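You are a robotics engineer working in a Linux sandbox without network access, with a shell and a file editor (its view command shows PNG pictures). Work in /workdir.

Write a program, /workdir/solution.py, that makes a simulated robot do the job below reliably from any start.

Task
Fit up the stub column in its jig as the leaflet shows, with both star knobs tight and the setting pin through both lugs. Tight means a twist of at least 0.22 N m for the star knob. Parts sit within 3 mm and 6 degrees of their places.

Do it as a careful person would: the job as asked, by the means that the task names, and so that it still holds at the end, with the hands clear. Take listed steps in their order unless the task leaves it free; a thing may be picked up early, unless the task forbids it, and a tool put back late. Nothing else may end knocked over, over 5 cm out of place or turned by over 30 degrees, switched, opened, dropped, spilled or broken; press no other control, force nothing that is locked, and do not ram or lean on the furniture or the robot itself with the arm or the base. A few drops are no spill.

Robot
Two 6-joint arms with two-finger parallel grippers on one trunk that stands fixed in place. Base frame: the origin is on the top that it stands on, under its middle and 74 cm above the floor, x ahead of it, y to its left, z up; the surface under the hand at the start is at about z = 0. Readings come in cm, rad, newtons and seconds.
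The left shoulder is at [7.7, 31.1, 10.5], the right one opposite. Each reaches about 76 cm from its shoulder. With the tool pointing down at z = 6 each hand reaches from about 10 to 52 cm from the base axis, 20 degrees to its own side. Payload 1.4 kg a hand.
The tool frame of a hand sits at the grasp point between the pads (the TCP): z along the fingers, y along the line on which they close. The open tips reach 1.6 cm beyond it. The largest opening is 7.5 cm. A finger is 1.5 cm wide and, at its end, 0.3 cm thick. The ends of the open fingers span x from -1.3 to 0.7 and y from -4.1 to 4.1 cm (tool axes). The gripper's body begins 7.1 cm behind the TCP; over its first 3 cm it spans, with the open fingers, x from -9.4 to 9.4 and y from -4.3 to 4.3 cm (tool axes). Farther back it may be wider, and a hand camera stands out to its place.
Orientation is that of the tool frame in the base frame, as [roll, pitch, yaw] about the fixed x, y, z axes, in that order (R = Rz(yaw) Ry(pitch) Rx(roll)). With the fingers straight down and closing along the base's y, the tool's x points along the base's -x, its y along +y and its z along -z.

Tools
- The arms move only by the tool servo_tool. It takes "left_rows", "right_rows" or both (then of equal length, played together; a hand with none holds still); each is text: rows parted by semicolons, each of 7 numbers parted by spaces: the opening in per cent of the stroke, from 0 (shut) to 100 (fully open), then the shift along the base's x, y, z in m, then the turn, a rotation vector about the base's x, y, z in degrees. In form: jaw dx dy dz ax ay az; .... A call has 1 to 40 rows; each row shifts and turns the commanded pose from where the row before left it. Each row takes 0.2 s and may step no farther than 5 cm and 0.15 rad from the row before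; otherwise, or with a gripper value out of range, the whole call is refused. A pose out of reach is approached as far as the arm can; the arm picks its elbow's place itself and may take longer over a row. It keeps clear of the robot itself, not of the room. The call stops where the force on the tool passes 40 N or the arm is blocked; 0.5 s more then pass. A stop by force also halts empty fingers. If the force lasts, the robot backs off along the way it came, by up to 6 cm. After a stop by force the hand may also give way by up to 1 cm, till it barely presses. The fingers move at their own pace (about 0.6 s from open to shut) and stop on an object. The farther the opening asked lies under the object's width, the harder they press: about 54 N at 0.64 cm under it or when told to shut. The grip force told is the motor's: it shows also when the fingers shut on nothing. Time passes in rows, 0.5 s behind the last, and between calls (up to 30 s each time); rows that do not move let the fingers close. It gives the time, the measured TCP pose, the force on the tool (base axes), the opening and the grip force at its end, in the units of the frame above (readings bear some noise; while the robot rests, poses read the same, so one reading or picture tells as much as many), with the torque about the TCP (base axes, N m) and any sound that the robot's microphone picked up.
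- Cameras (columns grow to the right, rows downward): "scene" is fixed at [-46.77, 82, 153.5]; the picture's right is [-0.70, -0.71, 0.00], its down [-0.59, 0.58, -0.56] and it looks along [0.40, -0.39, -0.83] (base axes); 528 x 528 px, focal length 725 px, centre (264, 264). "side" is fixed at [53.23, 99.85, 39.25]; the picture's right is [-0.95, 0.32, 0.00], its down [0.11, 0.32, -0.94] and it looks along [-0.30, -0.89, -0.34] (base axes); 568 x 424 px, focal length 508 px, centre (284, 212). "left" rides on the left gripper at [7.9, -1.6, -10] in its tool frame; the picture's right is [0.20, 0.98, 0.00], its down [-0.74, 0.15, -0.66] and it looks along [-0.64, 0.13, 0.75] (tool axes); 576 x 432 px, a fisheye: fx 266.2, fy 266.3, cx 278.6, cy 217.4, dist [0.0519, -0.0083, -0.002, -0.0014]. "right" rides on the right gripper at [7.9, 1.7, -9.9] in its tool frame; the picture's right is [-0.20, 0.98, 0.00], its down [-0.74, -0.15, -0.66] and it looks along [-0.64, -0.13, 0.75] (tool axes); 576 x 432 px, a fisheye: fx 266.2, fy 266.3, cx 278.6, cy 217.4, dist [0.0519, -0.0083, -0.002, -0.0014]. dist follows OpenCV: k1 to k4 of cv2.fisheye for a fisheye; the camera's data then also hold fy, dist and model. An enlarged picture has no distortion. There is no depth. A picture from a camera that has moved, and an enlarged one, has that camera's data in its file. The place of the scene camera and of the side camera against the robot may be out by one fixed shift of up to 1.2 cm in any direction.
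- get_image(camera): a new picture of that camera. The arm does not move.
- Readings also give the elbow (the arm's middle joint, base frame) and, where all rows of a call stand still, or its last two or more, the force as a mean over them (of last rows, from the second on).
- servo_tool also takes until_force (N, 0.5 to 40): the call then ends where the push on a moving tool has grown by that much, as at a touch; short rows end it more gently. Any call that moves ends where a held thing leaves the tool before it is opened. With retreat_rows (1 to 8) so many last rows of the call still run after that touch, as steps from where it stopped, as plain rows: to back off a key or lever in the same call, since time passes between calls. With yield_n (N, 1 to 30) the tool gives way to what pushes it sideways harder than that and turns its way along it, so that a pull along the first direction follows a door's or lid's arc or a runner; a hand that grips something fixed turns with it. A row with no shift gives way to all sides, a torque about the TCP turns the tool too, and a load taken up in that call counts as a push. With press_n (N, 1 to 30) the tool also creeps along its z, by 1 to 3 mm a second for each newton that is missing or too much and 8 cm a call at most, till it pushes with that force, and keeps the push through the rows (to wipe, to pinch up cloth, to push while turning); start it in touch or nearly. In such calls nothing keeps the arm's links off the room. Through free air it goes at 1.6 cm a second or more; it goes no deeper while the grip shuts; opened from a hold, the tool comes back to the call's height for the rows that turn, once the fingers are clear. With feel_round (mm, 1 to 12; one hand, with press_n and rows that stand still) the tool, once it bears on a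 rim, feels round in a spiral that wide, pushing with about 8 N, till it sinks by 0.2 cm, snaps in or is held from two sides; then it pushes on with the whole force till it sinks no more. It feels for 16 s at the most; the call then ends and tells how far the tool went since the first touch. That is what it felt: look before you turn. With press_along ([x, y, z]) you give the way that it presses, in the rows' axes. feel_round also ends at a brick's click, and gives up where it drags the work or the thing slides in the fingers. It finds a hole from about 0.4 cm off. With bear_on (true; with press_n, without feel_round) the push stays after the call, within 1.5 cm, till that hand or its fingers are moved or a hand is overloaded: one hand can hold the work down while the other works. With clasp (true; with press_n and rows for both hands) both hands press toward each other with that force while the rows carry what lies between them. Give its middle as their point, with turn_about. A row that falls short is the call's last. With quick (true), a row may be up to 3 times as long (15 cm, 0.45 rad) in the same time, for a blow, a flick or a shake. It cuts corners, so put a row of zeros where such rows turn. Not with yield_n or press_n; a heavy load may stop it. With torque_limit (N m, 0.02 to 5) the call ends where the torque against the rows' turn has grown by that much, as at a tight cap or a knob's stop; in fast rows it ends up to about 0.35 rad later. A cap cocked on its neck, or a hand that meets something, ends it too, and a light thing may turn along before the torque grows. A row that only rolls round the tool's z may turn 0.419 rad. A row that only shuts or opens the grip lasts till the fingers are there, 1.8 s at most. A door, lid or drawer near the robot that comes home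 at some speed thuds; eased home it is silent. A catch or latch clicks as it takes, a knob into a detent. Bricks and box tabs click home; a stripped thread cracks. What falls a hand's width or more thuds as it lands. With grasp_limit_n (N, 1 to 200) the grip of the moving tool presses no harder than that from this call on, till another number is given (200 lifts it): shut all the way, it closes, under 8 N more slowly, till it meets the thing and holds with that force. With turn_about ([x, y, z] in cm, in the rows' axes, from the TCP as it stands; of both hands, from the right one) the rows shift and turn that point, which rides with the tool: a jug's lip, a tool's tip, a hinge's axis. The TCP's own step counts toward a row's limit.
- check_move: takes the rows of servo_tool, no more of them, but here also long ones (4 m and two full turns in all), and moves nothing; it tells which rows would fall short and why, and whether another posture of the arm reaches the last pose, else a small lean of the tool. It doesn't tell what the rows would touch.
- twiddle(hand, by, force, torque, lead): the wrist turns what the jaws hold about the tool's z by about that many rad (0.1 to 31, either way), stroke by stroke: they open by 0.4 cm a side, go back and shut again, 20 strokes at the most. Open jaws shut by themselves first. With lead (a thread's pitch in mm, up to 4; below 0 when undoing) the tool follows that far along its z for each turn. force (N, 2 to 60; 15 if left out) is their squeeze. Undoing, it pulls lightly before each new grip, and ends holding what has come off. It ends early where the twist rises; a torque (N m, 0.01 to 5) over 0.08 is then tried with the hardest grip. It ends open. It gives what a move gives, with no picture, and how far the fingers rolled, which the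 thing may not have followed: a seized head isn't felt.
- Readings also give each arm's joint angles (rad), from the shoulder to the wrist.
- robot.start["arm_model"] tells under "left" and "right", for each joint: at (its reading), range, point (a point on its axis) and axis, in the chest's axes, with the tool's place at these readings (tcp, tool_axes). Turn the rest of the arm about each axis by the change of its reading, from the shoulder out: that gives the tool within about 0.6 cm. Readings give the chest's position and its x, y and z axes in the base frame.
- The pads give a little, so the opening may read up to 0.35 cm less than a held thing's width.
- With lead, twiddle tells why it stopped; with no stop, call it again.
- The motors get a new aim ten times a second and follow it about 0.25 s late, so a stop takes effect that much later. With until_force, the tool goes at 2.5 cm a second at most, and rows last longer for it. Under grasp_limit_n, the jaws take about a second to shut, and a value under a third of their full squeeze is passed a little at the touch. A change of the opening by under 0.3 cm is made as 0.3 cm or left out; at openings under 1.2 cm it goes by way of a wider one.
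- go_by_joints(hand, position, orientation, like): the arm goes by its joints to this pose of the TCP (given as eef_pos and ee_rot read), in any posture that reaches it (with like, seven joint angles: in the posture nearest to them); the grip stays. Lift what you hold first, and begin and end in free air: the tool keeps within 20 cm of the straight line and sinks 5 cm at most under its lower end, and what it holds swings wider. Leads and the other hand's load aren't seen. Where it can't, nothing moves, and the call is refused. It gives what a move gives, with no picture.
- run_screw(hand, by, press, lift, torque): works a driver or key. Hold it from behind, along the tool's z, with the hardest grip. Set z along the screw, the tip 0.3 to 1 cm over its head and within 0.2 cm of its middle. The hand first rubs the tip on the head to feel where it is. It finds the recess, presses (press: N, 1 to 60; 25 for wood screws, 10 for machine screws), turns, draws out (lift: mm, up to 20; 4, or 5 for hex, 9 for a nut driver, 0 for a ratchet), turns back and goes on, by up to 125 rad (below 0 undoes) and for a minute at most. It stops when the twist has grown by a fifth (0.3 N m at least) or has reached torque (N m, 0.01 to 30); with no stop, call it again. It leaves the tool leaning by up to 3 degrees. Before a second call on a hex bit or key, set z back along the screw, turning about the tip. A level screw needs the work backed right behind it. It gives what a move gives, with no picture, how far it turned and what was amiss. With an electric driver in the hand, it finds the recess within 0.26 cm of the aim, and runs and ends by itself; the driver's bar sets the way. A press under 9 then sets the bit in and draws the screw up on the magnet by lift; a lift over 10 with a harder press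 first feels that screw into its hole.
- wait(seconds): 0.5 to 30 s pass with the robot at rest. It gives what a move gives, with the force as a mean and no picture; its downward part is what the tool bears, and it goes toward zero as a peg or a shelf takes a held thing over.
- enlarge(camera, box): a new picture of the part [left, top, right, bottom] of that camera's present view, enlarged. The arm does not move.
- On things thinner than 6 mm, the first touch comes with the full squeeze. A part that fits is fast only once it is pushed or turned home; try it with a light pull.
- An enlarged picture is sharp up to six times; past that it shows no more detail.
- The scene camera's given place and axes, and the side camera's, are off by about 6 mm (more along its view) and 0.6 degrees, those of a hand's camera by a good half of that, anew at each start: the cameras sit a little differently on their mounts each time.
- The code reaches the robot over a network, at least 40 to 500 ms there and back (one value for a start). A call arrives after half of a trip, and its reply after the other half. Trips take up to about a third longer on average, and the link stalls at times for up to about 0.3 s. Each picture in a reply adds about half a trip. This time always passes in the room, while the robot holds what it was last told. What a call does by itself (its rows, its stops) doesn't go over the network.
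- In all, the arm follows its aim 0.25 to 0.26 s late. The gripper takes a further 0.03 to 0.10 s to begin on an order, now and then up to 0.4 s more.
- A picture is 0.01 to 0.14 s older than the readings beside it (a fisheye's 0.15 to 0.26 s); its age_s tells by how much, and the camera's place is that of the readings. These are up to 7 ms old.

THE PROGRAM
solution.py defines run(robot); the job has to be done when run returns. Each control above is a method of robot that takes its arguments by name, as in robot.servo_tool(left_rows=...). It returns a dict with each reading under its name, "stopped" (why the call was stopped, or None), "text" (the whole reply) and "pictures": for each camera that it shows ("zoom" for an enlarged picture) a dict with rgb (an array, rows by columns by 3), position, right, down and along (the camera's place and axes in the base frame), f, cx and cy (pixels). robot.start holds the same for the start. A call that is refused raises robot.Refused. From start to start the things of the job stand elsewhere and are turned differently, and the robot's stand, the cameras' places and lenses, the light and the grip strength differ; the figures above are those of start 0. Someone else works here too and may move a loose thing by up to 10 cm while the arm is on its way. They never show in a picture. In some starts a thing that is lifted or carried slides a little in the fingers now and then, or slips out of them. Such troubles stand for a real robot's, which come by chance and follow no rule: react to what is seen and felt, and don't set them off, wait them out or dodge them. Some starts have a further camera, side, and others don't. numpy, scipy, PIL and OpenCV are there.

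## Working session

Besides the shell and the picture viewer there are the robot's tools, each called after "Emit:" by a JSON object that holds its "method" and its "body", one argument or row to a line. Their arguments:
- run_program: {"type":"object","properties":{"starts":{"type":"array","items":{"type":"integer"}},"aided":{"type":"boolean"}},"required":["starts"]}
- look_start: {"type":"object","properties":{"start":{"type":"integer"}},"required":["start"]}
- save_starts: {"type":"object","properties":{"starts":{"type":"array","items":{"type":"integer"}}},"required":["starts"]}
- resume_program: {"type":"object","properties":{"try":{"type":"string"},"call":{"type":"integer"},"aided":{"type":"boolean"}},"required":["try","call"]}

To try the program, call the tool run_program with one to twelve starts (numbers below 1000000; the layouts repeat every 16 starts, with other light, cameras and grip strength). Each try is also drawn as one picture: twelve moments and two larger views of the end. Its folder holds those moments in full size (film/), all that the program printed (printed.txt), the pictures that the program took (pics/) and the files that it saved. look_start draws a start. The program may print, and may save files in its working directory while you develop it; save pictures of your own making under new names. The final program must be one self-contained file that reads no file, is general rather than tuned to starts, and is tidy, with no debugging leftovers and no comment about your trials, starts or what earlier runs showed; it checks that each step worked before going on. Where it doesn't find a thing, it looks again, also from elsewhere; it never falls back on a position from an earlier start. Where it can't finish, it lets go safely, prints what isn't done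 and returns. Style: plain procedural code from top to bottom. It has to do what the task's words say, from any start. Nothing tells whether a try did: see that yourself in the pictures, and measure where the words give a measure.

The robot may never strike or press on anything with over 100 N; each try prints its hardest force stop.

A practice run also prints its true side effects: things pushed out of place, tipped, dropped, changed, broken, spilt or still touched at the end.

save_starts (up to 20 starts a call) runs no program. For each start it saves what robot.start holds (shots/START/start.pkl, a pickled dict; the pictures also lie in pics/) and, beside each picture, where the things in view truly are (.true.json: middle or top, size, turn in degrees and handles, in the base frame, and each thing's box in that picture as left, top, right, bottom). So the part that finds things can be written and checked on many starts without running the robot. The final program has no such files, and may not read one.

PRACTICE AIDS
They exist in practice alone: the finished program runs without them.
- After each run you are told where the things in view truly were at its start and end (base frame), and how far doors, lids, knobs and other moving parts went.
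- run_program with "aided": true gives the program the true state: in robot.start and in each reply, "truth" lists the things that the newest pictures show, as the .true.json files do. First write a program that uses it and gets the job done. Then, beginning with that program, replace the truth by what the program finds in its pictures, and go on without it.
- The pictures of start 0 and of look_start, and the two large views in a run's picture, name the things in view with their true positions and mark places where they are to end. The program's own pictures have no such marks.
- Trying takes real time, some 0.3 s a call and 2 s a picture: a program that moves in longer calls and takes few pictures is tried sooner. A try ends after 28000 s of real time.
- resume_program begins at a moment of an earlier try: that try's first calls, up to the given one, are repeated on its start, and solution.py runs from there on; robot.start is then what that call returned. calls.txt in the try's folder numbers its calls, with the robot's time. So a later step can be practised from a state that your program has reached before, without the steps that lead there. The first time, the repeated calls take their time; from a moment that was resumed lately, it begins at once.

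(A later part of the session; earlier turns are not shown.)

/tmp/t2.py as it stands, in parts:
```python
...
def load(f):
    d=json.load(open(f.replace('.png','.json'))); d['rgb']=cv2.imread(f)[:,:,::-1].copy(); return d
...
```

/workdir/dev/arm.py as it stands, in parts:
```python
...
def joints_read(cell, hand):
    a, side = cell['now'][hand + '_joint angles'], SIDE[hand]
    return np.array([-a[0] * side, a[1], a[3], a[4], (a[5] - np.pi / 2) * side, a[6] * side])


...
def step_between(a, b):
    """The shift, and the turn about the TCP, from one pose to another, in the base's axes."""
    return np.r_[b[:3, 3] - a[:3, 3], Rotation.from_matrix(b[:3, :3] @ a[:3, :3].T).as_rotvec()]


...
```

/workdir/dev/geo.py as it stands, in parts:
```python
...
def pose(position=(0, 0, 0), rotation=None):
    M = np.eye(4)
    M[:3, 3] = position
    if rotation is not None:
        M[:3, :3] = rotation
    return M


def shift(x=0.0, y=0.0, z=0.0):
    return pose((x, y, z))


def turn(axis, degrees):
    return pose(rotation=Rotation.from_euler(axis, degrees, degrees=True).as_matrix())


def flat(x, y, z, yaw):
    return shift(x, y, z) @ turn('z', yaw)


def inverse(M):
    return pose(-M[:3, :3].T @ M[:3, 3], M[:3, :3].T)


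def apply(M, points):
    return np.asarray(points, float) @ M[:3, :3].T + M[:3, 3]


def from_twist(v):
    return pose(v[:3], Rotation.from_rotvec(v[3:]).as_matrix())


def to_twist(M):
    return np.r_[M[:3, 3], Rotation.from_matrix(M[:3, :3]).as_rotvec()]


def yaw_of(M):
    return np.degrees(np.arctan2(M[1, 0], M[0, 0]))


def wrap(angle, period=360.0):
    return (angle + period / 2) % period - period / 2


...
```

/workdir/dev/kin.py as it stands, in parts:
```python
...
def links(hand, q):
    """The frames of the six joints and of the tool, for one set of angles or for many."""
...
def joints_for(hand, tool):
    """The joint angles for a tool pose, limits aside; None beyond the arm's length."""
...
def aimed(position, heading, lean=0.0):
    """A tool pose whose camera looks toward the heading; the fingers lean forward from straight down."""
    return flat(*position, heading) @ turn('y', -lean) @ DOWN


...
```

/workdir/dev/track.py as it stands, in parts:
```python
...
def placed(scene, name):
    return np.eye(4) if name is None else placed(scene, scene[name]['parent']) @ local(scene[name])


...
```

```bash
cd /workdir; dev/G 027_start105 | grep -v "locate\|IN PLACE\|seat seen" | cut -c1-110
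```

```text
offsets [-1.02 -0.32 -0.77 -2.89 -0.6   1.6  -1.3   1.19 -1.88  1.42 -1.02 -0.17] rms 1.03
PICK sole left lean 0 cost 2.0 t 127.3
  seat 0 [-0.01 -0.05  0.17 -0.25 -1.07  0.03] [1.4, 0.1, -3.6]
DONE sole t 193.6
PICK strap 2 left lean 0 cost 1.99 t 193.6
  seat 0 [ 0.15 -0.04 -0.05  0.2   0.23 -0.44] [1.4, 0.5, 3.1]
DONE strap 2 t 234.5
PICK strap 1 left lean 0 cost 2.13 t 234.5
  seat 0 [ 0.07 -0.08  0.03  0.33 -0.58 -0.05] [0.0, -0.2, -1.0]
DONE strap 1 t 292.8
PICK knob 1 left lean 0 cost 1.96 t 292.8
  thread [-0.4  -0.11  0.84  0.    0.01 -2.09] 0.07
  stroke 120 0.82 3.27 [0.3, 0.1, 0.0] None
  stroke 120 0.77 3.27 [0.07, 0.06, 0.02] None
  stroke 120 0.73 3.27 [0.14, -0.29, 0.05] None
  stroke 120 0.67 3.27 [0.31, -0.18, 0.01] None
  stroke 120 0.62 3.27 [0.2, 0.21, 0.07] None
  stroke 120 0.58 3.27 [0.26, 0.27, 0.08] None
  stroke 120 0.52 3.27 [0.15, -0.08, 0.08] None
  stroke 120 0.48 3.27 [0.08, -0.08, 0.06] None
  stroke 120 0.42 3.27 [0.21, 0.2, 0.11] None
  stroke 120 0.37 3.27 [0.28, -0.06, 0.07] None
  stroke 120 0.33 3.27 [0.15, -0.08, 0.1] None
  stroke 120 0.28 3.27 [0.23, 0.15, 0.1] None
  stroke 120 0.23 3.27 [-0.19, -0.07, 0.1] None
  stroke 120 0.17 3.27 [0.2, -0.3, 0.11] None
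  stroke 120 0.12 3.27 [0.43, 0.01, 0.07] None
  stroke 120 0.06 3.27 [0.35, -0.41, 0.07] None
  stroke 120 0.03 3.27 [0.17, 0.24, 0.07] None
  stroke 120 -0.03 3.27 [-0.06, 0.02, -0.11] stopped in row 10 (left hand): the torque grew by the amount aske
  torque 0.24 -132.02
  torque 0.31 -133.86
  torque 0.4 -136.44
  torque 0.42 -138.51
  torque 0.59 -141.15
DONE knob 1 t 701.7
PICK knob 2 right lean 0 cost 3.49 t 701.7
  thread [-0.4   0.    0.89 -0.01  0.02 -2.08] 0.07
  stroke 120 0.82 3.27 [-0.22, 0.32, 0.07] None
  stroke 120 0.77 3.27 [0.32, -0.03, 0.06] None
  stroke 120 0.74 3.27 [0.0, 0.17, 0.07] None
  stroke 120 0.68 3.27 [0.1, 0.32, 0.03] None
  stroke 120 0.64 3.27 [0.57, 0.03, 0.07] None
  stroke 120 0.6 3.27 [0.8, -0.04, 0.06] None
  stroke 120 0.54 3.27 [0.16, 0.09, 0.07] None
  stroke 120 0.5 3.27 [0.41, 0.01, 0.06] None
  stroke 120 0.44 3.27 [0.33, 0.06, 0.05] None
  stroke 120 0.4 3.29 [-0.04, 0.25, 0.05] None
  stroke 120 0.36 3.27 [0.13, 0.04, 0.06] None
  stroke 120 0.3 3.27 [0.52, 0.07, 0.07] None
  stroke 120 0.26 3.27 [-0.38, 0.24, 0.04] None
  stroke 120 0.21 3.27 [0.5, 0.0, 0.06] None
  stroke 120 0.15 3.27 [-0.2, 0.22, 0.09] None
  stroke 120 0.1 3.27 [0.25, 0.0, 0.08] None
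  stroke 120 0.04 3.27 [0.34, 0.4, 0.08] None
  stroke 120 0.01 3.27 [0.07, -0.27, -0.04] stopped in row 9 (right hand): the torque grew by the amount asked
  torque 0.24 -73.69
  torque 0.33 -75.81
  torque 0.51 -77.82
  torque 0.54 -80.0
DONE knob 2 t 1127.0
post tabs [0.17 0.37]
PICK post left lean 30 cost 1.44 t 1141.8
post tabs [0.54 0.12]
post tabs [0.52 0.12]
post tabs [0.41 0.12]
post tabs [0.41 0.13]
SLIP? 0.48 0.48
  seat 0 [-0.06  0.05 -0.01 -0.19 -0.03 -0.42] [0.3, -0.8, -3.0]
DONE post t 1199.9
PICK gusset 1 left lean 45 cost 6.05 t 1199.9
  seat 0 [-0.05  0.03 -0.   -0.74  0.83 -0.51] [-1.8, 0.0, 0.3]
DONE gusset 1 t 1273.7
PICK gusset 1 left lean 0 cost 3.85 t 1273.7
  seat 0 [ 0.08 -0.04 -0.02 -0.82  0.41 -0.09] [2.0, -1.1, 0.6]
DONE gusset 1 t 1333.2
PICK gusset 2 left lean 45 cost 2.19 t 1333.2
  seat 0 [-0.15  0.05  0.02 -0.31  0.67  0.65] [-1.6, 0.5, 0.9]
DONE gusset 2 t 1395.0
PICK gusset 3 left lean 45 cost 1.93 t 1395.0
  seat 0 [-0.03  0.04  0.01 -0.13  0.5   0.63] [-1.5, -0.2, 2.5]
DONE gusset 3 t 1459.1
PICK gusset 4 right lean 45 cost 1.96 t 1459.1
  seat 0 [-0.08 -0.03 -0.   -0.57  0.89  0.03] [-0.5, -0.5, 1.0]
DONE gusset 4 t 1530.7
PICK head left lean 12 cost 3.19 t 1530.7
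  seat 0 [ 0.02  0.14  0.09 -0.09  0.48  0.11] [1.6, -1.1, 1.8]
DONE head t 1598.9
PICK lug 2 right lean 45 cost 2.63 t 1598.9
  seat 0 [ 0.14 -0.04  0.05 -0.8  -0.34 -0.04] [1.8, 2.6, 1.4]
DONE lug 2 t 1659.2
PICK lug 1 right lean 45 cost 2.71 t 1659.2
  seat 0 [-0.02 -0.15  0.04 -0.84 -0.39 -0.18] [-3.6, -3.6, -2.8]
DONE lug 1 t 1717.5
PICK pin left lean 45 cost 2.22 t 1717.5
  pin -5.6 [-5.61 -0.13  0.29 -0.86 -0.23  0.04]
  pin -4.4 [-4.51 -0.07  0.14 -0.42 -0.88  0.32]
  pin -3.3 [-3.21 -0.1   0.09 -0.37  0.39 -0.19]
  pin -2.0 [-1.74 -0.12  0.13 -0.03 -0.74  0.01]
  pin -0.8 [-0.83 -0.11  0.14 -0.12 -0.78  0.06]
  pin 0.0 [ 0.26 -0.06  0.14 -0.33 -0.37  0.18]
  pin 0.0 [ 0.27 -0.05  0.14 -0.19 -0.52  0.03]
DONE pin t 1807.3
```

```bash
cd /workdir; cat > dev/S <<'E'
#!/usr/bin/env python
# S run:k run:wk ... (run sticks) -> /tmp/a.png ; tiles 432 px, 4 a row
import sys,glob,cv2,numpy as np
d=sorted(glob.glob('/workdir/runs/*'))[-1]; ims=[]
for k in sys.argv[1:]:
    if ':' in k: r,k=k.split(':'); d=sorted(glob.glob('/workdir/runs/*start'+r) or glob.glob('/workdir/runs/'+r+'*'))[-1]
    fs=sorted(glob.glob(d+'/snaps/*.jpg')); n=int(k.lstrip('w')); im=cv2.imread(fs[n-1 if n>0 else n])
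    im=im[:,:576] if k[0]=='w' else im[:,-576:]
    ims.append(cv2.resize(cv2.dilate(im,np.ones((1,1))),(460,460),interpolation=cv2.INTER_AREA))
while len(ims)>3 and len(ims)%3: ims.append(0*ims[0])
im=np.vstack([np.hstack(ims[i:i+3]) for i in range(0,len(ims),3)])
cv2.imwrite('/tmp/a.png',(255*(im/255.)**0.75).astype(np.uint8))
E
dev/S 99:11 110:w30 30 101:w30 31 w31 105:-3 -1 w-1
```

```text
(no output)
```

View /tmp/a.png

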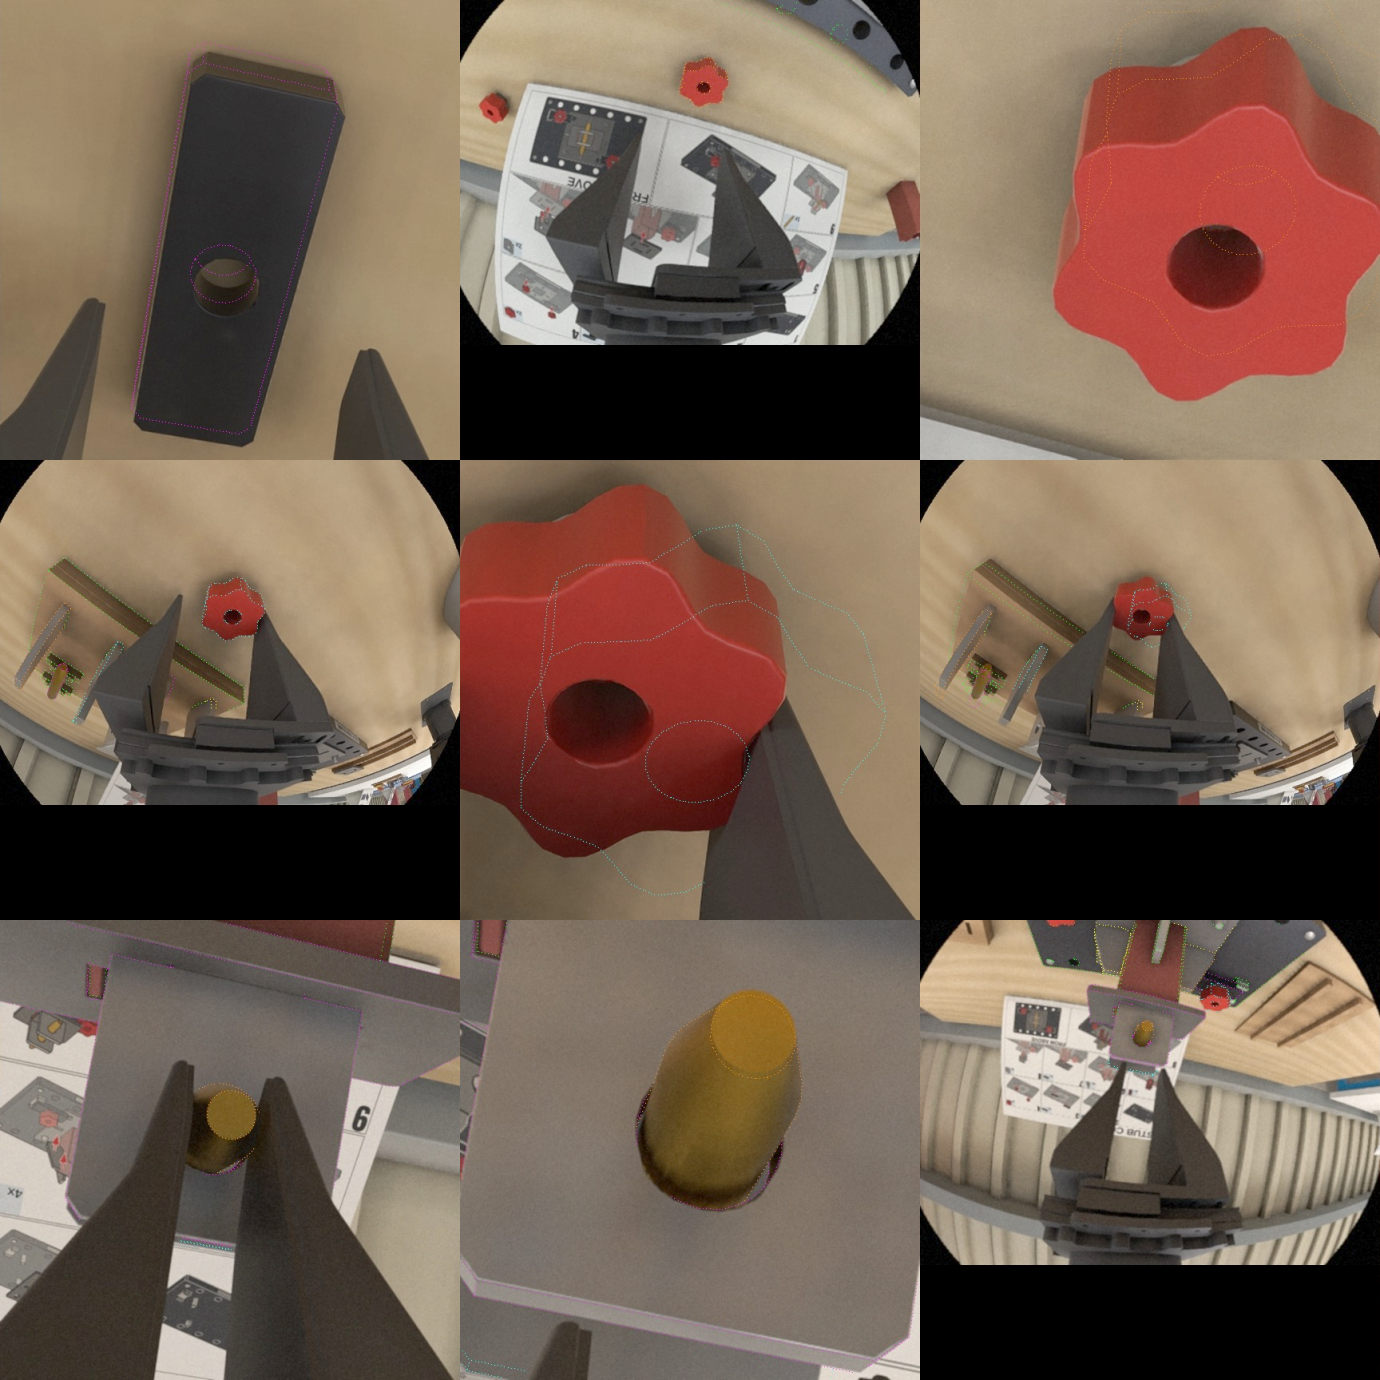

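```bash
cd /workdir
cat > /tmp/cal0.py <<'E'
import sys; sys.path.insert(0,'/workdir/dev')
from handle import *
D={}
for r,J in (('009_start8',(32,15)),('009_start0',(32,15)),('027_start99',(32,25)),('027_start100',(27,5)),('027_start101',(32,15)),('027_start105',(32,15)),('027_start110',(32,15)),('027_start111',(32,15))):
    c=pickle.load(open(f'/workdir/runs/{r}/cell_survey.pkl','rb')); Jt=flat(*J,0,0); Je=placed(c['things'],'jig')
    if abs(wrap(yaw_of(Je)))>90: Jt=Jt@turn('z',180)
    print(r,'jig est',Je[:2,3],round(yaw_of(Je),1))
    for h in SIDE:
        rows=[(v['joints'],Jt@v['on jig'][0],v['on jig'][1]) for v in c['views'] if v['hand']==h and v.get('on jig')]
        D[r,h]=rows
        E=np.array([to_twist(inverse(links(h,q)[-1])@T) for q,T,w in rows])*(1,1,1,57.3,57.3,57.3)
        B=np.array([step_between(links(h,q)[-1],T) for q,T,w in rows])*(1,1,1,57.3,57.3,57.3)
        print('  ',h[0],len(rows),'tool frame mean',E.mean(0).round(1),'sd',E.std(0).round(1),' base mean',B.mean(0).round(1),'sd',B.std(0).round(1))
pickle.dump(D,open('/tmp/cal.pkl','wb'))
E
python /tmp/cal0.py
```

```text
009_start8 jig est [30.91 14.27] -1.5
   l 7 tool frame mean [ 0.2  0.3  0.  -0.3  0.3  1. ] sd [0.2 0.2 0.1 0.5 0.4 0.5]  base mean [-0.1 -0.2 -0.1  0.4  0.2 -0.9] sd [0.2 0.3 0.2 0.7 0.4 0.1]
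   r 6 tool frame mean [ 0.  -0.8  0.6  2.3  0.4 -4.1] sd [1.3 0.7 0.3 2.7 3.2 1.6]  base mean [ 0.8 -0.8 -0.8 -5.  -0.6  3.7] sd [0.9 0.6 0.5 1.7 0.9 0.4]
009_start0 jig est [32.4  14.98] -0.0
   l 7 tool frame mean [ 0.1  0.  -0.5  1.1  0.2  0.8] sd [0.2 0.3 0.2 0.9 0.6 0.6]  base mean [-0.4  0.1  0.4  0.2 -1.6 -0.2] sd [0.1 0.2 0.1 0.6 0.6 0.2]
   r 6 tool frame mean [ 0.4  0.1 -0.1 -1.   1.2  0.1] sd [0.3 0.3 0.5 0.7 0.9 0.2]  base mean [-0.3 -0.2  0.1  1.   0.8  0.1] sd [0.2 0.2 0.6 1.1 0.8 0.5]
027_start99 jig est [32.4  25.24] 0.9
   l 7 tool frame mean [-0.  -0.2 -0.5  0.8  0.6 -1.2] sd [0.3 0.2 0.2 0.9 0.9 0.4]  base mean [-0.3  0.2  0.4 -0.6 -1.6  1.1] sd [0.2 0.2 0.2 0.3 0.3 0.2]
   r 5 tool frame mean [ 0.5 -0.1 -0.1 -1.3 -0.3 -5.4] sd [0.9 0.7 0.5 1.5 1.1 0.9]  base mean [-0.9  0.8  0.5  1.1 -4.3  3.5] sd [0.2 0.2 0.3 1.7 1.1 0.3]
027_start100 jig est [25.92  5.04] 0.8
   l 5 tool frame mean [ 0.1  0.   0.2 -1.   1.2 -0.1] sd [0.4 0.7 0.3 2.5 1.  1.5]  base mean [ 0.1  0.5 -0.2  0.8  2.5 -0.4] sd [0.4 0.5 0.4 2.  0.9 0.1]
   r 7 tool frame mean [ 0.2 -0.3  0.1  0.7  0.2 -3.1] sd [0.1 0.1 0.1 0.8 0.3 0.4]  base mean [-0.2  0.1 -0.1 -0.9 -0.7  2.8] sd [0.2 0.2 0.1 1.1 0.3 0.2]
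027_start101 jig est [32.64 15.54] 1.5
   l 7 tool frame mean [-0.  -0.  -0.2  0.7 -0.6 -0.8] sd [0.2 0.2 0.2 0.8 1.1 0.4]  base mean [-0.1  0.2  0.2  0.5 -0.6  1.4] sd [0.1 0.1 0.2 0.5 0.9 0.3]
   r 6 tool frame mean [ 0.4  0.1 -0.4 -2.1 -1.2 -3.1] sd [1.6 0.7 0.4 3.1 1.9 2. ]  base mean [-0.8  1.2  1.   2.6 -4.2  1.3] sd [0.2 0.5 0.3 1.4 1.9 0.2]
027_start105 jig est [33.26 14.27] -1.3
   l 7 tool frame mean [-0.1 -0.3 -1.   2.4 -0.  -0.4] sd [0.5 0.7 0.3 2.3 1.1 1.4]  base mean [-0.6  0.3  0.9 -0.3 -2.6  1.3] sd [0.3 0.7 0.4 2.2 1.1 0.4]
   r 6 tool frame mean [ 0.1  0.1  0.1  0.6 -0.3  0.1] sd [0.2 0.1 0.2 0.6 1.4 0.2]  base mean [-0.1  0.1 -0.1 -1.1 -0.8 -0.5] sd [0.2 0.2 0.2 0.4 0.6 0.3]
027_start110 jig est [33.53 13.98] -2.4
   l 7 tool frame mean [ 0.3 -0.2 -0.9  2.8 -0.7  3.3] sd [1.1 0.8 0.7 3.1 2.5 2.6]  base mean [-0.4  0.1  0.9  0.5 -3.8 -1.1] sd [1.  1.  0.5 3.1 3.8 1.2]
   r 6 tool frame mean [ 0.2  0.5  0.3 -0.4  1.   3.5] sd [0.6 0.4 0.2 1.7 1.8 0.9]  base mean [ 0.3 -0.7 -0.5 -1.6  0.7 -3.7] sd [0.2 0.3 0.3 1.1 1.6 0.2]
027_start111 jig est [31.17 14.3 ] -1.0
   l 7 tool frame mean [ 0.2  0.  -0.3 -0.   0.5 -2.5] sd [0.2 0.2 0.2 0.5 0.4 0.5]  base mean [-0.2  0.1  0.2 -0.9  0.6  2. ] sd [0.2 0.4 0.2 0.6 1.3 0.2]
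   r 6 tool frame mean [-0.  -0.2  0.2  1.9  1.3  1.4] sd [0.9 1.  0.7 3.2 1.5 2.2]  base mean [ 0.6 -0.9 -0.4 -2.9  3.3 -0.3] sd [0.6 0.6 0.6 1.9 1.3 0.3]
```

```bash
cat > /tmp/cal1.py <<'E'
import sys; sys.path.insert(0,'/workdir/dev')
from handle import *
D=pickle.load(open('/tmp/cal.pkl','rb'))
def model(h,q,x):
    return links(h,q+np.radians(x[:6]))[-1]@from_twist(np.r_[x[6:9],np.radians(x[9:12])])
for name,sig in (('joints',[5]*6+[1e-3]*6),('joints+toolshift',[5]*6+[1]*3+[1e-3]*3),('joints+tool',[5]*6+[1]*3+[3]*3)):
    print(name); R=[]
    for (r,h),rows in D.items():
        f=lambda x:np.concatenate([w@to_twist(inverse(T)@model(h,q,x)) for q,T,w in rows]+[x/sig])
        x=least_squares(f,np.zeros(12),loss='soft_l1').x
        E=np.array([step_between(model(h,q,x),T) for q,T,w in rows])*(1,1,1,57.3,57.3,57.3); R+=list(E)
        if name!='joints+toolshift': print(' ',r[-5:],h[0],x[:6].round(1),x[6:].round(1) if sig[6]>.1 else '','res',np.sqrt((E**2).mean(0)).round(2))
    print(' ALL',np.sqrt((np.array(R)**2).mean(0)))
E
python /tmp/cal1.py
```

```text
joints
  tart8 l [-0.1  0.4 -0.3  0.7 -0.2 -1. ]  res [0.17 0.29 0.12 0.41 0.34 0.12]
  tart8 r [-0.9  3.7 -5.   6.  -2.2  6.1]  res [0.42 0.54 0.51 0.62 0.31 0.19]
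  tart0 l [ 0.5 -1.5  0.5 -0.4 -0.5 -0.7]  res [0.24 0.35 0.15 0.36 0.31 0.17]
  tart0 r [-1.1  1.2 -1.7  1.7  2.6  0.6]  res [0.52 0.13 0.2  0.23 1.35 0.15]
  art99 l [ 0.8 -0.7 -0.3 -0.1 -0.8  0.6]  res [0.34 0.22 0.14 0.39 0.72 0.12]
  art99 r [ 1.1 -0.2 -0.1 -2.   0.1  3.6]  res [0.35 0.12 0.3  0.59 1.02 0.41]
  rt100 l [ 1.4  1.2 -0.8  2.7 -1.  -1.6]  res [0.34 0.36 0.06 0.48 0.57 0.46]
  rt100 r [-0.   0.7 -0.7  1.1  0.1  3.3]  res [0.19 0.18 0.08 0.38 0.43 0.17]
  rt101 l [-0.4 -1.1  0.3 -0.5  1.3  1.6]  res [0.18 0.21 0.1  0.28 0.25 0.3 ]
  rt101 r [ 1.1 -1.4  1.  -4.   0.7  0.5]  res [0.69 0.25 0.35 0.66 1.44 0.47]
  rt105 l [ 0.3 -3.1  1.2 -1.8 -0.1  1.5]  res [0.52 0.85 0.4  0.42 0.46 0.37]
  rt105 r [ 0.3  1.4 -2.2  1.7 -1.1 -0.5]  res [0.36 0.12 0.12 0.28 0.94 0.22]
  rt110 l [ 0.5 -5.   2.5 -3.5 -0.7 -0.9]  res [0.96 1.22 0.51 0.62 2.29 1.22]
  rt110 r [-0.7  1.6 -1.8  2.7 -0.8 -3.2]  res [0.22 0.14 0.17 0.34 0.78 0.13]
  rt111 l [ 0.5  0.2 -0.6  1.4 -0.4  2. ]  res [0.16 0.29 0.13 0.28 0.59 0.2 ]
  rt111 r [-2.2  4.1 -5.6  7.3  1.3  2. ]  res [0.37 0.59 0.4  0.92 0.84 0.21]
 ALL [0.43 0.48 0.28 0.48 0.95 0.41]
joints+toolshift
 ALL [0.41 0.4  0.24 0.52 1.02 0.36]
joints+tool
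  tart8 l [ 0.3  0.6 -0.6  1.   0.2 -1. ] [ 0.3 -0.   0.1 -0.   0.3  0.4] res [0.13 0.28 0.16 0.14 0.49 0.11]
  tart8 r [-1.   3.2 -3.9  4.9 -2.4  5. ] [ 0.5 -0.2  0.   0.1  0.6 -1.2] res [0.24 0.4  0.42 0.69 0.49 0.12]
  tart0 l [ 0.1 -1.2  1.7 -1.8 -0.3 -0.3] [ 0.1 -0.  -0.7  0.2  0.3  0.1] res [0.21 0.31 0.13 0.35 0.35 0.13]
  tart0 r [-0.8  0.9  1.  -1.2  2.2  0.3] [ 0.5  0.1 -0.9 -0.1  0.4 -0.2] res [0.43 0.13 0.12 0.16 1.02 0.15]
  art99 l [ 0.5 -0.8  1.  -1.4 -0.4  0.7] [ 0.2 -0.1 -0.5 -0.2  0.2 -0.2] res [0.31 0.18 0.1  0.28 0.69 0.12]
  art99 r [ 1.1  0.3 -0.1 -2.3  0.   3. ] [ 0.3 -0.2 -0.3 -0.8 -0.3 -0.9] res [0.28 0.2  0.23 0.4  0.74 0.35]
  rt100 l [ 1.5  0.9 -1.3  3.5 -0.5 -1.1] [ 0.1 -0.2  0.5 -0.4  1.   0.5] res [0.16 0.25 0.14 0.42 0.43 0.28]
  rt100 r [-0.3  0.7 -0.9  1.3 -0.   2.7] [ 0.2 -0.   0.2  0.2  0.2 -0.9] res [0.14 0.13 0.09 0.3  0.37 0.15]
  rt101 l [-0.5 -0.8  1.3 -1.6  1.4  1.2] [ 0.2  0.  -0.5  0.2  0.3 -0.4] res [0.15 0.2  0.08 0.19 0.24 0.28]
  rt101 r [ 1.2 -1.7  2.5 -5.5  0.6  0.4] [-0.  -0.1 -0.5 -0.5  0.5 -0.1] res [0.65 0.36 0.49 1.03 1.27 0.41]
  rt105 l [-0.5 -2.5  6.1 -7.6 -0.8  1.5] [ 0.3  0.1 -2.3  0.5 -0.3 -0.6] res [0.19 0.82 0.37 0.21 0.71 0.26]
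  rt105 r [ 0.4  0.9 -0.7  0.4 -1.4 -0.5] [ 0.2  0.1 -0.3 -0.1  0.5  0.1] res [0.3  0.12 0.11 0.25 0.68 0.12]
  rt110 l [-0.6 -3.3  6.8 -9.3 -1.6 -0.3] [ 0.4  0.2 -2.5  0.8 -0.8 -0.1] res [0.89 1.08 0.36 0.85 2.53 1.12]
  rt110 r [-0.5  1.5 -0.1  0.9 -1.  -2.6] [ 0.4  0.2 -0.6 -0.   0.2  0.7] res [0.17 0.07 0.12 0.29 0.54 0.14]
  rt111 l [ 0.8  0.5 -0.3  0.9 -0.3  1.3] [ 0.3 -0.1 -0.2 -0.   0.2 -0.4] res [0.17 0.25 0.11 0.18 0.62 0.2 ]
  rt111 r [-2.6  2.7 -3.9  6.3  1.2  1.5] [ 0.3  0.2  0.5  0.7  0.2 -0.7] res [0.24 0.31 0.29 0.73 0.61 0.17]
 ALL [0.36 0.42 0.24 0.48 0.92 0.36]
```

```bash
cat > /tmp/cal2.py <<'E'
import sys; sys.path.insert(0,'/workdir/dev')
from handle import *
D=pickle.load(open('/tmp/cal.pkl','rb'))
np.set_printoptions(precision=1,floatmode='fixed',sign=' ')
for k in (('027_start110','left'),('009_start8','right'),('027_start105','left'),('027_start111','right'),('027_start101','right')):
    print(k)
    for q,T,w in D[k]:
        print(np.degrees(q).round().astype(int),'dq',np.degrees(joints_for(k[1],T)-q),'base',step_between(links(k[1],q)[-1],T)*(1,1,1,57.3,57.3,57.3))
E
python /tmp/cal2.py
```

```text
('027_start110', 'left')
[ -7 -16 101  71 -16 105] dq [-0.7 -4.9  2.2 -3.6 -0.5  0.2] base [-0.6 -0.4  1.7 -1.3 -6.1 -0.8]
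[ 13 -11 109  80 -36  74] dq [ 1.9 -5.4  3.0 -2.9 -1.5 -2.6] base [-0.7  0.3  0.8  0.4 -7.0 -0.4]
[  8 -15 108  70 -31   9] dq [ 1.4 -5.8  3.2 -3.0 -1.3 -1.9] base [-0.6  0.2  0.7  0.3 -6.6 -0.6]
[-62   0 104  79  27 -77] dq [-4.0 -1.0  0.3 -2.0 -0.9  4.2] base [-1.4 -1.7  0.0 -4.5 -1.4 -0.2]
[  3  -9  96  79 -26  80] dq [ 0.3 -4.9  2.8 -3.8 -1.4 -1.0] base [-0.6 -0.2  1.2 -0.7 -6.4 -1.0]
[ 79 -32 113  72 -27  99] dq [-7.8  3.7 -4.7 -3.3  6.8  0.5] base [ 1.9  1.4  1.0  5.5  4.4 -4.0]
[ 53   4 100  59 -37 110] dq [ 3.0 -1.3  1.0 -2.3 -2.1 -4.6] base [-0.9  1.1  0.9  4.0 -3.8 -1.1]
('009_start8', 'right')
[  22   -9  102   54   24 -110] dq [-0.9  3.3 -1.9  2.9 -1.1  5.6] base [ 0.4 -0.6 -1.6 -4.0  0.5  3.0]
[ 38  30  62  81  34 -88] dq [-0.5  5.2 -8.2  7.8 -2.6  5.6] base [ 0.5 -0.8 -0.7 -3.4 -0.4  4.0]
[68 38 42 80 -3  7] dq [-1.5  4.0 -5.6  6.6 -2.1  6.6] base [ 1.8 -1.8 -0.7 -6.6 -1.5  4.2]
[ 75  45  38  81 -25  64] dq [-1.9  4.7 -7.6  7.1 -2.1  6.9] base [ 2.0 -1.1 -0.1 -7.9 -1.5  3.7]
[ 42  23  63  69  32 -67] dq [-0.2  4.0 -5.5  6.5 -2.4  5.7] base [ 0.4 -0.8 -1.3 -4.4 -1.3  3.4]
[  8 -16 109  78  31 -77] dq [ 2.7  2.1 -2.3  2.3 -3.2  1.9] base [-0.4  0.2 -0.4 -3.5  0.6  3.9]
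('027_start105', 'left')
[ -7 -16 101  71 -15 105] dq [-0.1 -3.4  1.2 -1.8 -0.5  2.0] base [-0.4 -0.1  1.3 -1.7 -3.3  1.4]
[ 13 -11 109  79 -36  74] dq [ 1.8 -3.8  1.9 -1.4 -0.8 -0.3] base [-0.5  0.4  0.6  0.1 -3.5  1.5]
[  6   0  96  81 -18  56] dq [ 0.7 -3.9  2.7 -2.6 -0.5  1.2] base [-0.2  0.1  0.5 -0.2 -3.5  1.8]
[-62   2 103  79  27 -77] dq [-2.9 -1.6  0.6 -1.3 -0.5  4.9] base [-1.2 -0.9  0.3 -4.2 -1.8  1.5]
[  2  -9  96  78 -26  81] dq [ 0.8 -3.5  1.8 -2.0 -1.0  1.0] base [-0.4  0.1  0.9 -1.0 -3.2  1.4]
[ 80 -32 114  71 -27  99] dq [ 2.4  1.4 -3.2 -0.3 -0.8 -1.9] base [-0.5  1.2  1.5  3.0 -0.4  0.5]
[ 53   3 102  57 -37 111] dq [ 2.4 -1.4  0.2 -1.0 -1.0 -1.0] base [-0.8  1.1  1.1  1.8 -2.2  1.3]
('027_start111', 'right')
[  22   -9  103   55   24 -111] dq [-2.2  4.1 -3.1  4.6  2.0  1.7] base [ 0.7 -0.7 -1.0 -0.9  4.9  0.1]
[ 38  33  60  81  34 -87] dq [-1.6  5.4 -8.6  8.9  0.5  1.7] base [ 0.7 -0.8 -0.1 -2.6  4.2 -0.2]
[ 48  37  45  74  19 -19] dq [-2.2  3.7 -5.2  7.1  0.7  1.8] base [ 0.6 -1.8 -0.8 -3.6  3.4 -0.3]
[ 83  23  69  73 -39  81] dq [-2.8  0.9  0.1  3.2  0.4  2.9] base [ 1.7 -1.5 -0.8 -6.0  0.7 -0.5]
[ 41  25  62  68  32 -66] dq [-0.6  4.4 -7.1  8.2 -0.7  1.0] base [ 0.2 -0.6 -0.6 -4.1  3.1 -0.1]
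[  8   0  96  81  31 -62] dq [ 0.3  1.8 -3.1  4.1  0.1 -1.3] base [-0.2  0.2  0.7 -0.3  3.4 -0.7]
('027_start101', 'right')
[  22   -9  103   55   24 -110] dq [ 1.7 -3.0  1.2 -3.4 -0.9  0.0] base [-0.5  0.7  1.6  1.4 -5.1  1.2]
[ 38  27  67  78  34 -88] dq [ 1.9 -3.9  4.4 -7.0 -0.5 -0.9] base [-0.7  1.1  0.8  3.5 -4.9  1.1]
[69 33 50 77 -3  7] dq [ 2.2 -1.6  2.2 -5.0 -0.8 -0.3] base [-1.0  1.8  0.6  4.0 -2.2  1.6]
[ 76  40  47  77 -26  63] dq [ 2.1  0.3 -1.3 -2.4 -0.7 -0.7] base [-1.2  1.8  0.7  3.5 -1.3  1.3]
[ 35  15  69  83  42 -89] dq [ 2.4 -3.2  2.2 -5.9 -0.9 -1.4] base [-0.9  1.1  1.1  3.1 -5.2  1.2]
[  9 -17 110  78  32 -78] dq [ 3.2 -5.4  1.8 -3.9 -1.4 -1.8] base [-0.8  0.8  0.9  0.2 -6.7  1.4]
```

```bash
cat > /tmp/cal1.py <<'E'
import sys; sys.path.insert(0,'/workdir/dev')
from handle import *
D=pickle.load(open('/tmp/cal.pkl','rb'))
D['027_start110','left'].pop(5)
def model(h,q,x):
    return from_twist(np.r_[x[6:9],0,0,0])@links(h,q+np.radians(x[:6]))[-1]@shift(*x[9:12])
X={}
for name,sig in (('joints+base',[3]*6+[3]*3+[1e-3]*3),('joints+base+tool',[3]*6+[3]*3+[.3]*3)):
    print(name); R=[]
    for (r,h),rows in D.items():
        f=lambda x:np.concatenate([w@to_twist(inverse(T)@model(h,q,x)) for q,T,w in rows]+[x/sig])
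        x=least_squares(f,np.zeros(12),loss='soft_l1').x; X[name,r,h]=x
        E=np.array([step_between(model(h,q,x),T) for q,T,w in rows])*(1,1,1,57.3,57.3,57.3); R+=list(E)
        if name=='joints+base': print(' ',r[-5:],h[0],x[:6].round(1),x[6:9].round(1),'res',np.sqrt((E**2).mean(0)).round(2))
    print(' ALL',np.sqrt((np.array(R)**2).mean(0)), 'tool',np.mean([x[9:] for k,x in X.items() if k[0]==name],0),np.std([x[9:] for k,x in X.items() if k[0]==name],0))
for h in SIDE:
  best=[]
  for x0 in range(15,45,3):
   for y0 in range(-25,26,5):
    for z0 in (0,6,12):
     for lean in (0,20):
      q=joints_for(h,aimed((x0,30*SIDE[h]+y0,z0),0,lean))
      if q is None: continue
      e=np.array([model(h,q,x)[:3,3]-links(h,q)[-1][:3,3] for k,x in X.items() if k[0]=='joints+base' and k[2]==h]); best.append((np.sqrt((e**2).sum(1).mean()),x0,30*SIDE[h]+y0,z0,lean,e.mean(0),e.std(0)))
  for b in sorted(best,key=lambda b:b[0])[:3]: print(h,*b)
E
python /tmp/cal1.py
```

```text
joints+base
  tart8 l [-0.1 -0.7  0.3  1.3 -0.1 -1. ] [ 0.7 -0.  -0.1] res [0.2  0.13 0.05 0.32 0.44 0.11]
  tart8 r [-0.1  1.3 -5.6  9.2 -2.2  5.2] [ 1.7  0.8 -1.8] res [0.27 0.2  0.14 0.52 0.61 0.16]
  tart0 l [ 0.3 -0.4 -0.8 -0.1 -0.5 -0.5] [-0.4  0.1 -0.2] res [0.18 0.14 0.07 0.3  0.45 0.15]
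  tart0 r [-1.3  1.7 -6.4  5.2  2.4  0.9] [-0.4  0.1 -1.8] res [0.27 0.11 0.14 0.36 0.69 0.18]
  art99 l [ 0.5 -0.3 -0.1 -0.6 -0.7  0.9] [-0.3  0.1  0.2] res [0.27 0.11 0.11 0.35 0.71 0.13]
  art99 r [-0.6  1.   0.3 -3.4  0.8  5. ] [-1.6  0.2  0.8] res [0.24 0.12 0.17 0.11 0.68 0.14]
  rt100 l [-0.  -0.2  1.4  2.7 -0.9 -0.3] [1.5 0.2 0.3] res [0.21 0.1  0.11 0.33 0.78 0.14]
  rt100 r [ 0.2 -0.1 -1.9  3.1 -0.   3. ] [ 0.7  0.2 -0.9] res [0.17 0.12 0.09 0.29 0.52 0.15]
  rt101 l [-0.3 -0.6 -0.4 -0.3  1.3  1.6] [-0.2 -0.  -0.1] res [0.2  0.12 0.07 0.25 0.28 0.3 ]
  rt101 r [-0.8  0.8 -3.9 -1.6  0.5  2.4] [-2.2  0.5 -0.8] res [0.15 0.19 0.15 0.4  0.39 0.11]
  rt105 l [ 0.1 -0.3 -0.5 -3.1 -0.6  1.7] [-1.6  0.2  0.1] res [0.34 0.04 0.11 0.13 0.57 0.27]
  rt105 r [-0.1  1.8 -6.5  5.2 -1.4 -0. ] [-0.3  0.4 -1.5] res [0.21 0.13 0.14 0.41 0.36 0.24]
  rt110 l [ 0.7 -0.5 -0.  -5.2 -1.4 -1.1] [-2.2 -0.1  0.2] res [0.27 0.12 0.25 0.41 0.39 0.24]
  rt110 r [-0.2  1.5 -2.   3.1 -0.8 -3.7] [ 0.5 -0.1 -0.1] res [0.32 0.11 0.16 0.33 0.95 0.12]
  rt111 l [-0.1 -0.3 -0.5  1.8 -0.4  2.6] [ 0.5  0.4 -0.1] res [0.3  0.27 0.17 0.44 0.71 0.18]
  rt111 r [-0.9  1.3 -5.8  9.9  0.9  0.7] [ 1.8  0.3 -1.9] res [0.38 0.28 0.16 0.66 0.89 0.23]
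 ALL [0.26 0.16 0.14 0.37 0.61 0.19] tool [0. 0. 0.] [0. 0. 0.]
joints+base+tool
 ALL [0.23 0.13 0.13 0.35 0.56 0.2 ] tool [ 0.28  0.02 -0.17] [0.1  0.07 0.11]
left 0.2123576210410459 15 30.0 12 0 [-0.04 -0.04  0.12] [0.06 0.13 0.09]
left 0.21591206651465905 18 30.0 12 0 [-0.04 -0.03  0.14] [0.07 0.11 0.08]
left 0.22346690948816403 21 30.0 12 0 [-0.04 -0.02  0.16] [0.08 0.1  0.07]
right 0.30590030567661836 39 -30.0 12 0 [-0.02 -0.11  0.15] [0.1  0.16 0.15]
right 0.3114937324857555 42 -30.0 12 0 [-0.13 -0.14  0.08] [0.1  0.16 0.14]
right 0.32863920407278496 42 -25.0 12 0 [-0.1  -0.16  0.07] [0.1  0.2  0.14]
```

```bash
cat > /tmp/cal3.py <<'E'
import sys; sys.path.insert(0,'/workdir/dev')
from handle import *
D=pickle.load(open('/tmp/cal.pkl','rb'))
D['027_start110','left'].pop(5)
Q0={}
for (r,h) in D:
    i=int(r.split('start')[1])%16; st=pickle.load(open(f'/workdir/shots/{i}/start.pkl','rb'))
    Q0[r,h]=joints_read({'now':st},h)
print({k[0][-3:]+k[1][0]:tuple(links(k[1],q)[-1][:3,3].round().astype(int).tolist()) for k,q in Q0.items()})
def sag(h,q,k):
    F=links(h,q); g=np.array([0,0,-1.]); com=apply(F[-1],(-3,0,-10))
    ax=[F[1][:3,1],F[2][:3,1],F[3][:3,1],F[4][:3,0],F[5][:3,2]]
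    t=lambda j,p:np.cross(p-F[j][:3,3],g)@ax[j-1]/25
    return np.radians([0,k[0]*t(1,F[2][:3,3])+k[1]*t(1,com),k[2]*t(2,F[3][:3,3])+k[3]*t(2,com),k[4]*t(3,com),k[5]*t(4,com),k[6]*t(5,com)])
keys=list(D)
for label,sk,stool,sb in (('start zero',1e-3,1e-3,.02),('+tool',1e-3,1,.02),('+sag',2,1,.02),('+sag, free base',2,1,3)):
    def parts(x):
        k,tool=x[:7],x[7:10]; out=[];E=[]
        for n,(r,h) in enumerate(keys):
            o,b=np.radians(x[10+9*n:16+9*n]),x[16+9*n:19+9*n]; q0=Q0[r,h]
            m=lambda q:links(h,q+o+sag(h,q,k))[-1]
            base=pose(links(h,q0)[-1][:3,3]-m(q0)[:3,3]+b)
            for q,T,w in D[r,h]:
                M=base@m(q)@shift(*tool); out.append(w@to_twist(inverse(T)@M)); E.append(step_between(M,T))
            out.append(np.r_[np.degrees(o)/3,b/sb])
        return np.concatenate(out+[k/sk,tool/stool]),np.array(E)*(1,1,1,57.3,57.3,57.3)
    S=np.zeros((len(parts(np.zeros(10+9*len(keys)))[0]),10+9*len(keys))); S[:,:10]=1; a=0
    for n,key in enumerate(keys): b=a+6*len(D[key])+9; S[a:b,10+9*n:19+9*n]=1; a=b
    s=least_squares(lambda x:parts(x)[0],np.zeros(S.shape[1]),loss='soft_l1',jac_sparsity=S,max_nfev=25,x_scale='jac'); x=s.x
    O=x[10:].reshape(-1,9)
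    print(label,'cost',round(s.cost),'rms',np.sqrt((parts(x)[1]**2).mean(0)),'sag',x[:7],'tool',x[7:10]); print('   mean',O.mean(0),'sd',O.std(0),flush=True)
E
OPENBLAS_NUM_THREADS=1 python /tmp/cal3.py
```

```text
{'rt8l': (40, 30, 10), 'rt8r': (40, -30, 12), 'rt0l': (27, 47, 11), 'rt0r': (40, -30, 12), 't99l': (40, 30, 12), 't99r': (40, -30, 12), '100l': (40, 30, 11), '100r': (40, -30, 12), '101l': (40, 30, 12), '101r': (40, -30, 13), '105l': (40, 30, 11), '105r': (40, -30, 12), '110l': (40, 30, 12), '110r': (40, -30, 12), '111l': (40, 30, 10), '111r': (40, -30, 12)}
start zero cost 296 rms [0.27 0.19 0.2  0.46 0.69 0.19] sag [ 0.  0.  0. -0. -0. -0. -0.] tool [ 0.  0. -0.]
   mean [-0.13  0.42 -1.96  1.6  -0.19  1.05  0.    0.    0.01] sd [0.44 0.6  2.11 3.87 1.09 2.16 0.   0.01 0.01]
+tool cost 212 rms [0.25 0.16 0.17 0.39 0.66 0.2 ] sag [ 0.  0. -0. -0. -0.  0.  0.] tool [ 0.19  0.01 -0.22]
   mean [-0.13  0.36 -1.28  1.02 -0.21  1.05  0.    0.01 -0.  ] sd [0.43 0.91 2.16 3.84 1.06 2.21 0.   0.03 0.01]
+sag cost 190 rms [0.25 0.17 0.15 0.41 0.61 0.19] sag [-0.94  1.43 -0.09 -0.33 -0.34  0.3   1.33] tool [ 0.21  0.01 -0.23]
   mean [-0.05 -1.54 -0.48  0.89 -0.19  0.97 -0.    0.01 -0.  ] sd [0.41 0.68 1.42 3.46 1.07 2.19 0.   0.02 0.01]
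+sag, free base cost 137 rms [0.22 0.14 0.12 0.35 0.52 0.19] sag [-0.66  1.15  0.16 -0.71  0.01 -0.43  0.63] tool [ 0.28  0.02 -0.37]
   mean [-0.11 -0.96 -0.01  0.28 -0.22  1.04 -0.07 -0.04 -0.27] sd [0.5  0.57 1.13 3.36 1.07 2.24 0.12 0.23 0.13]
```

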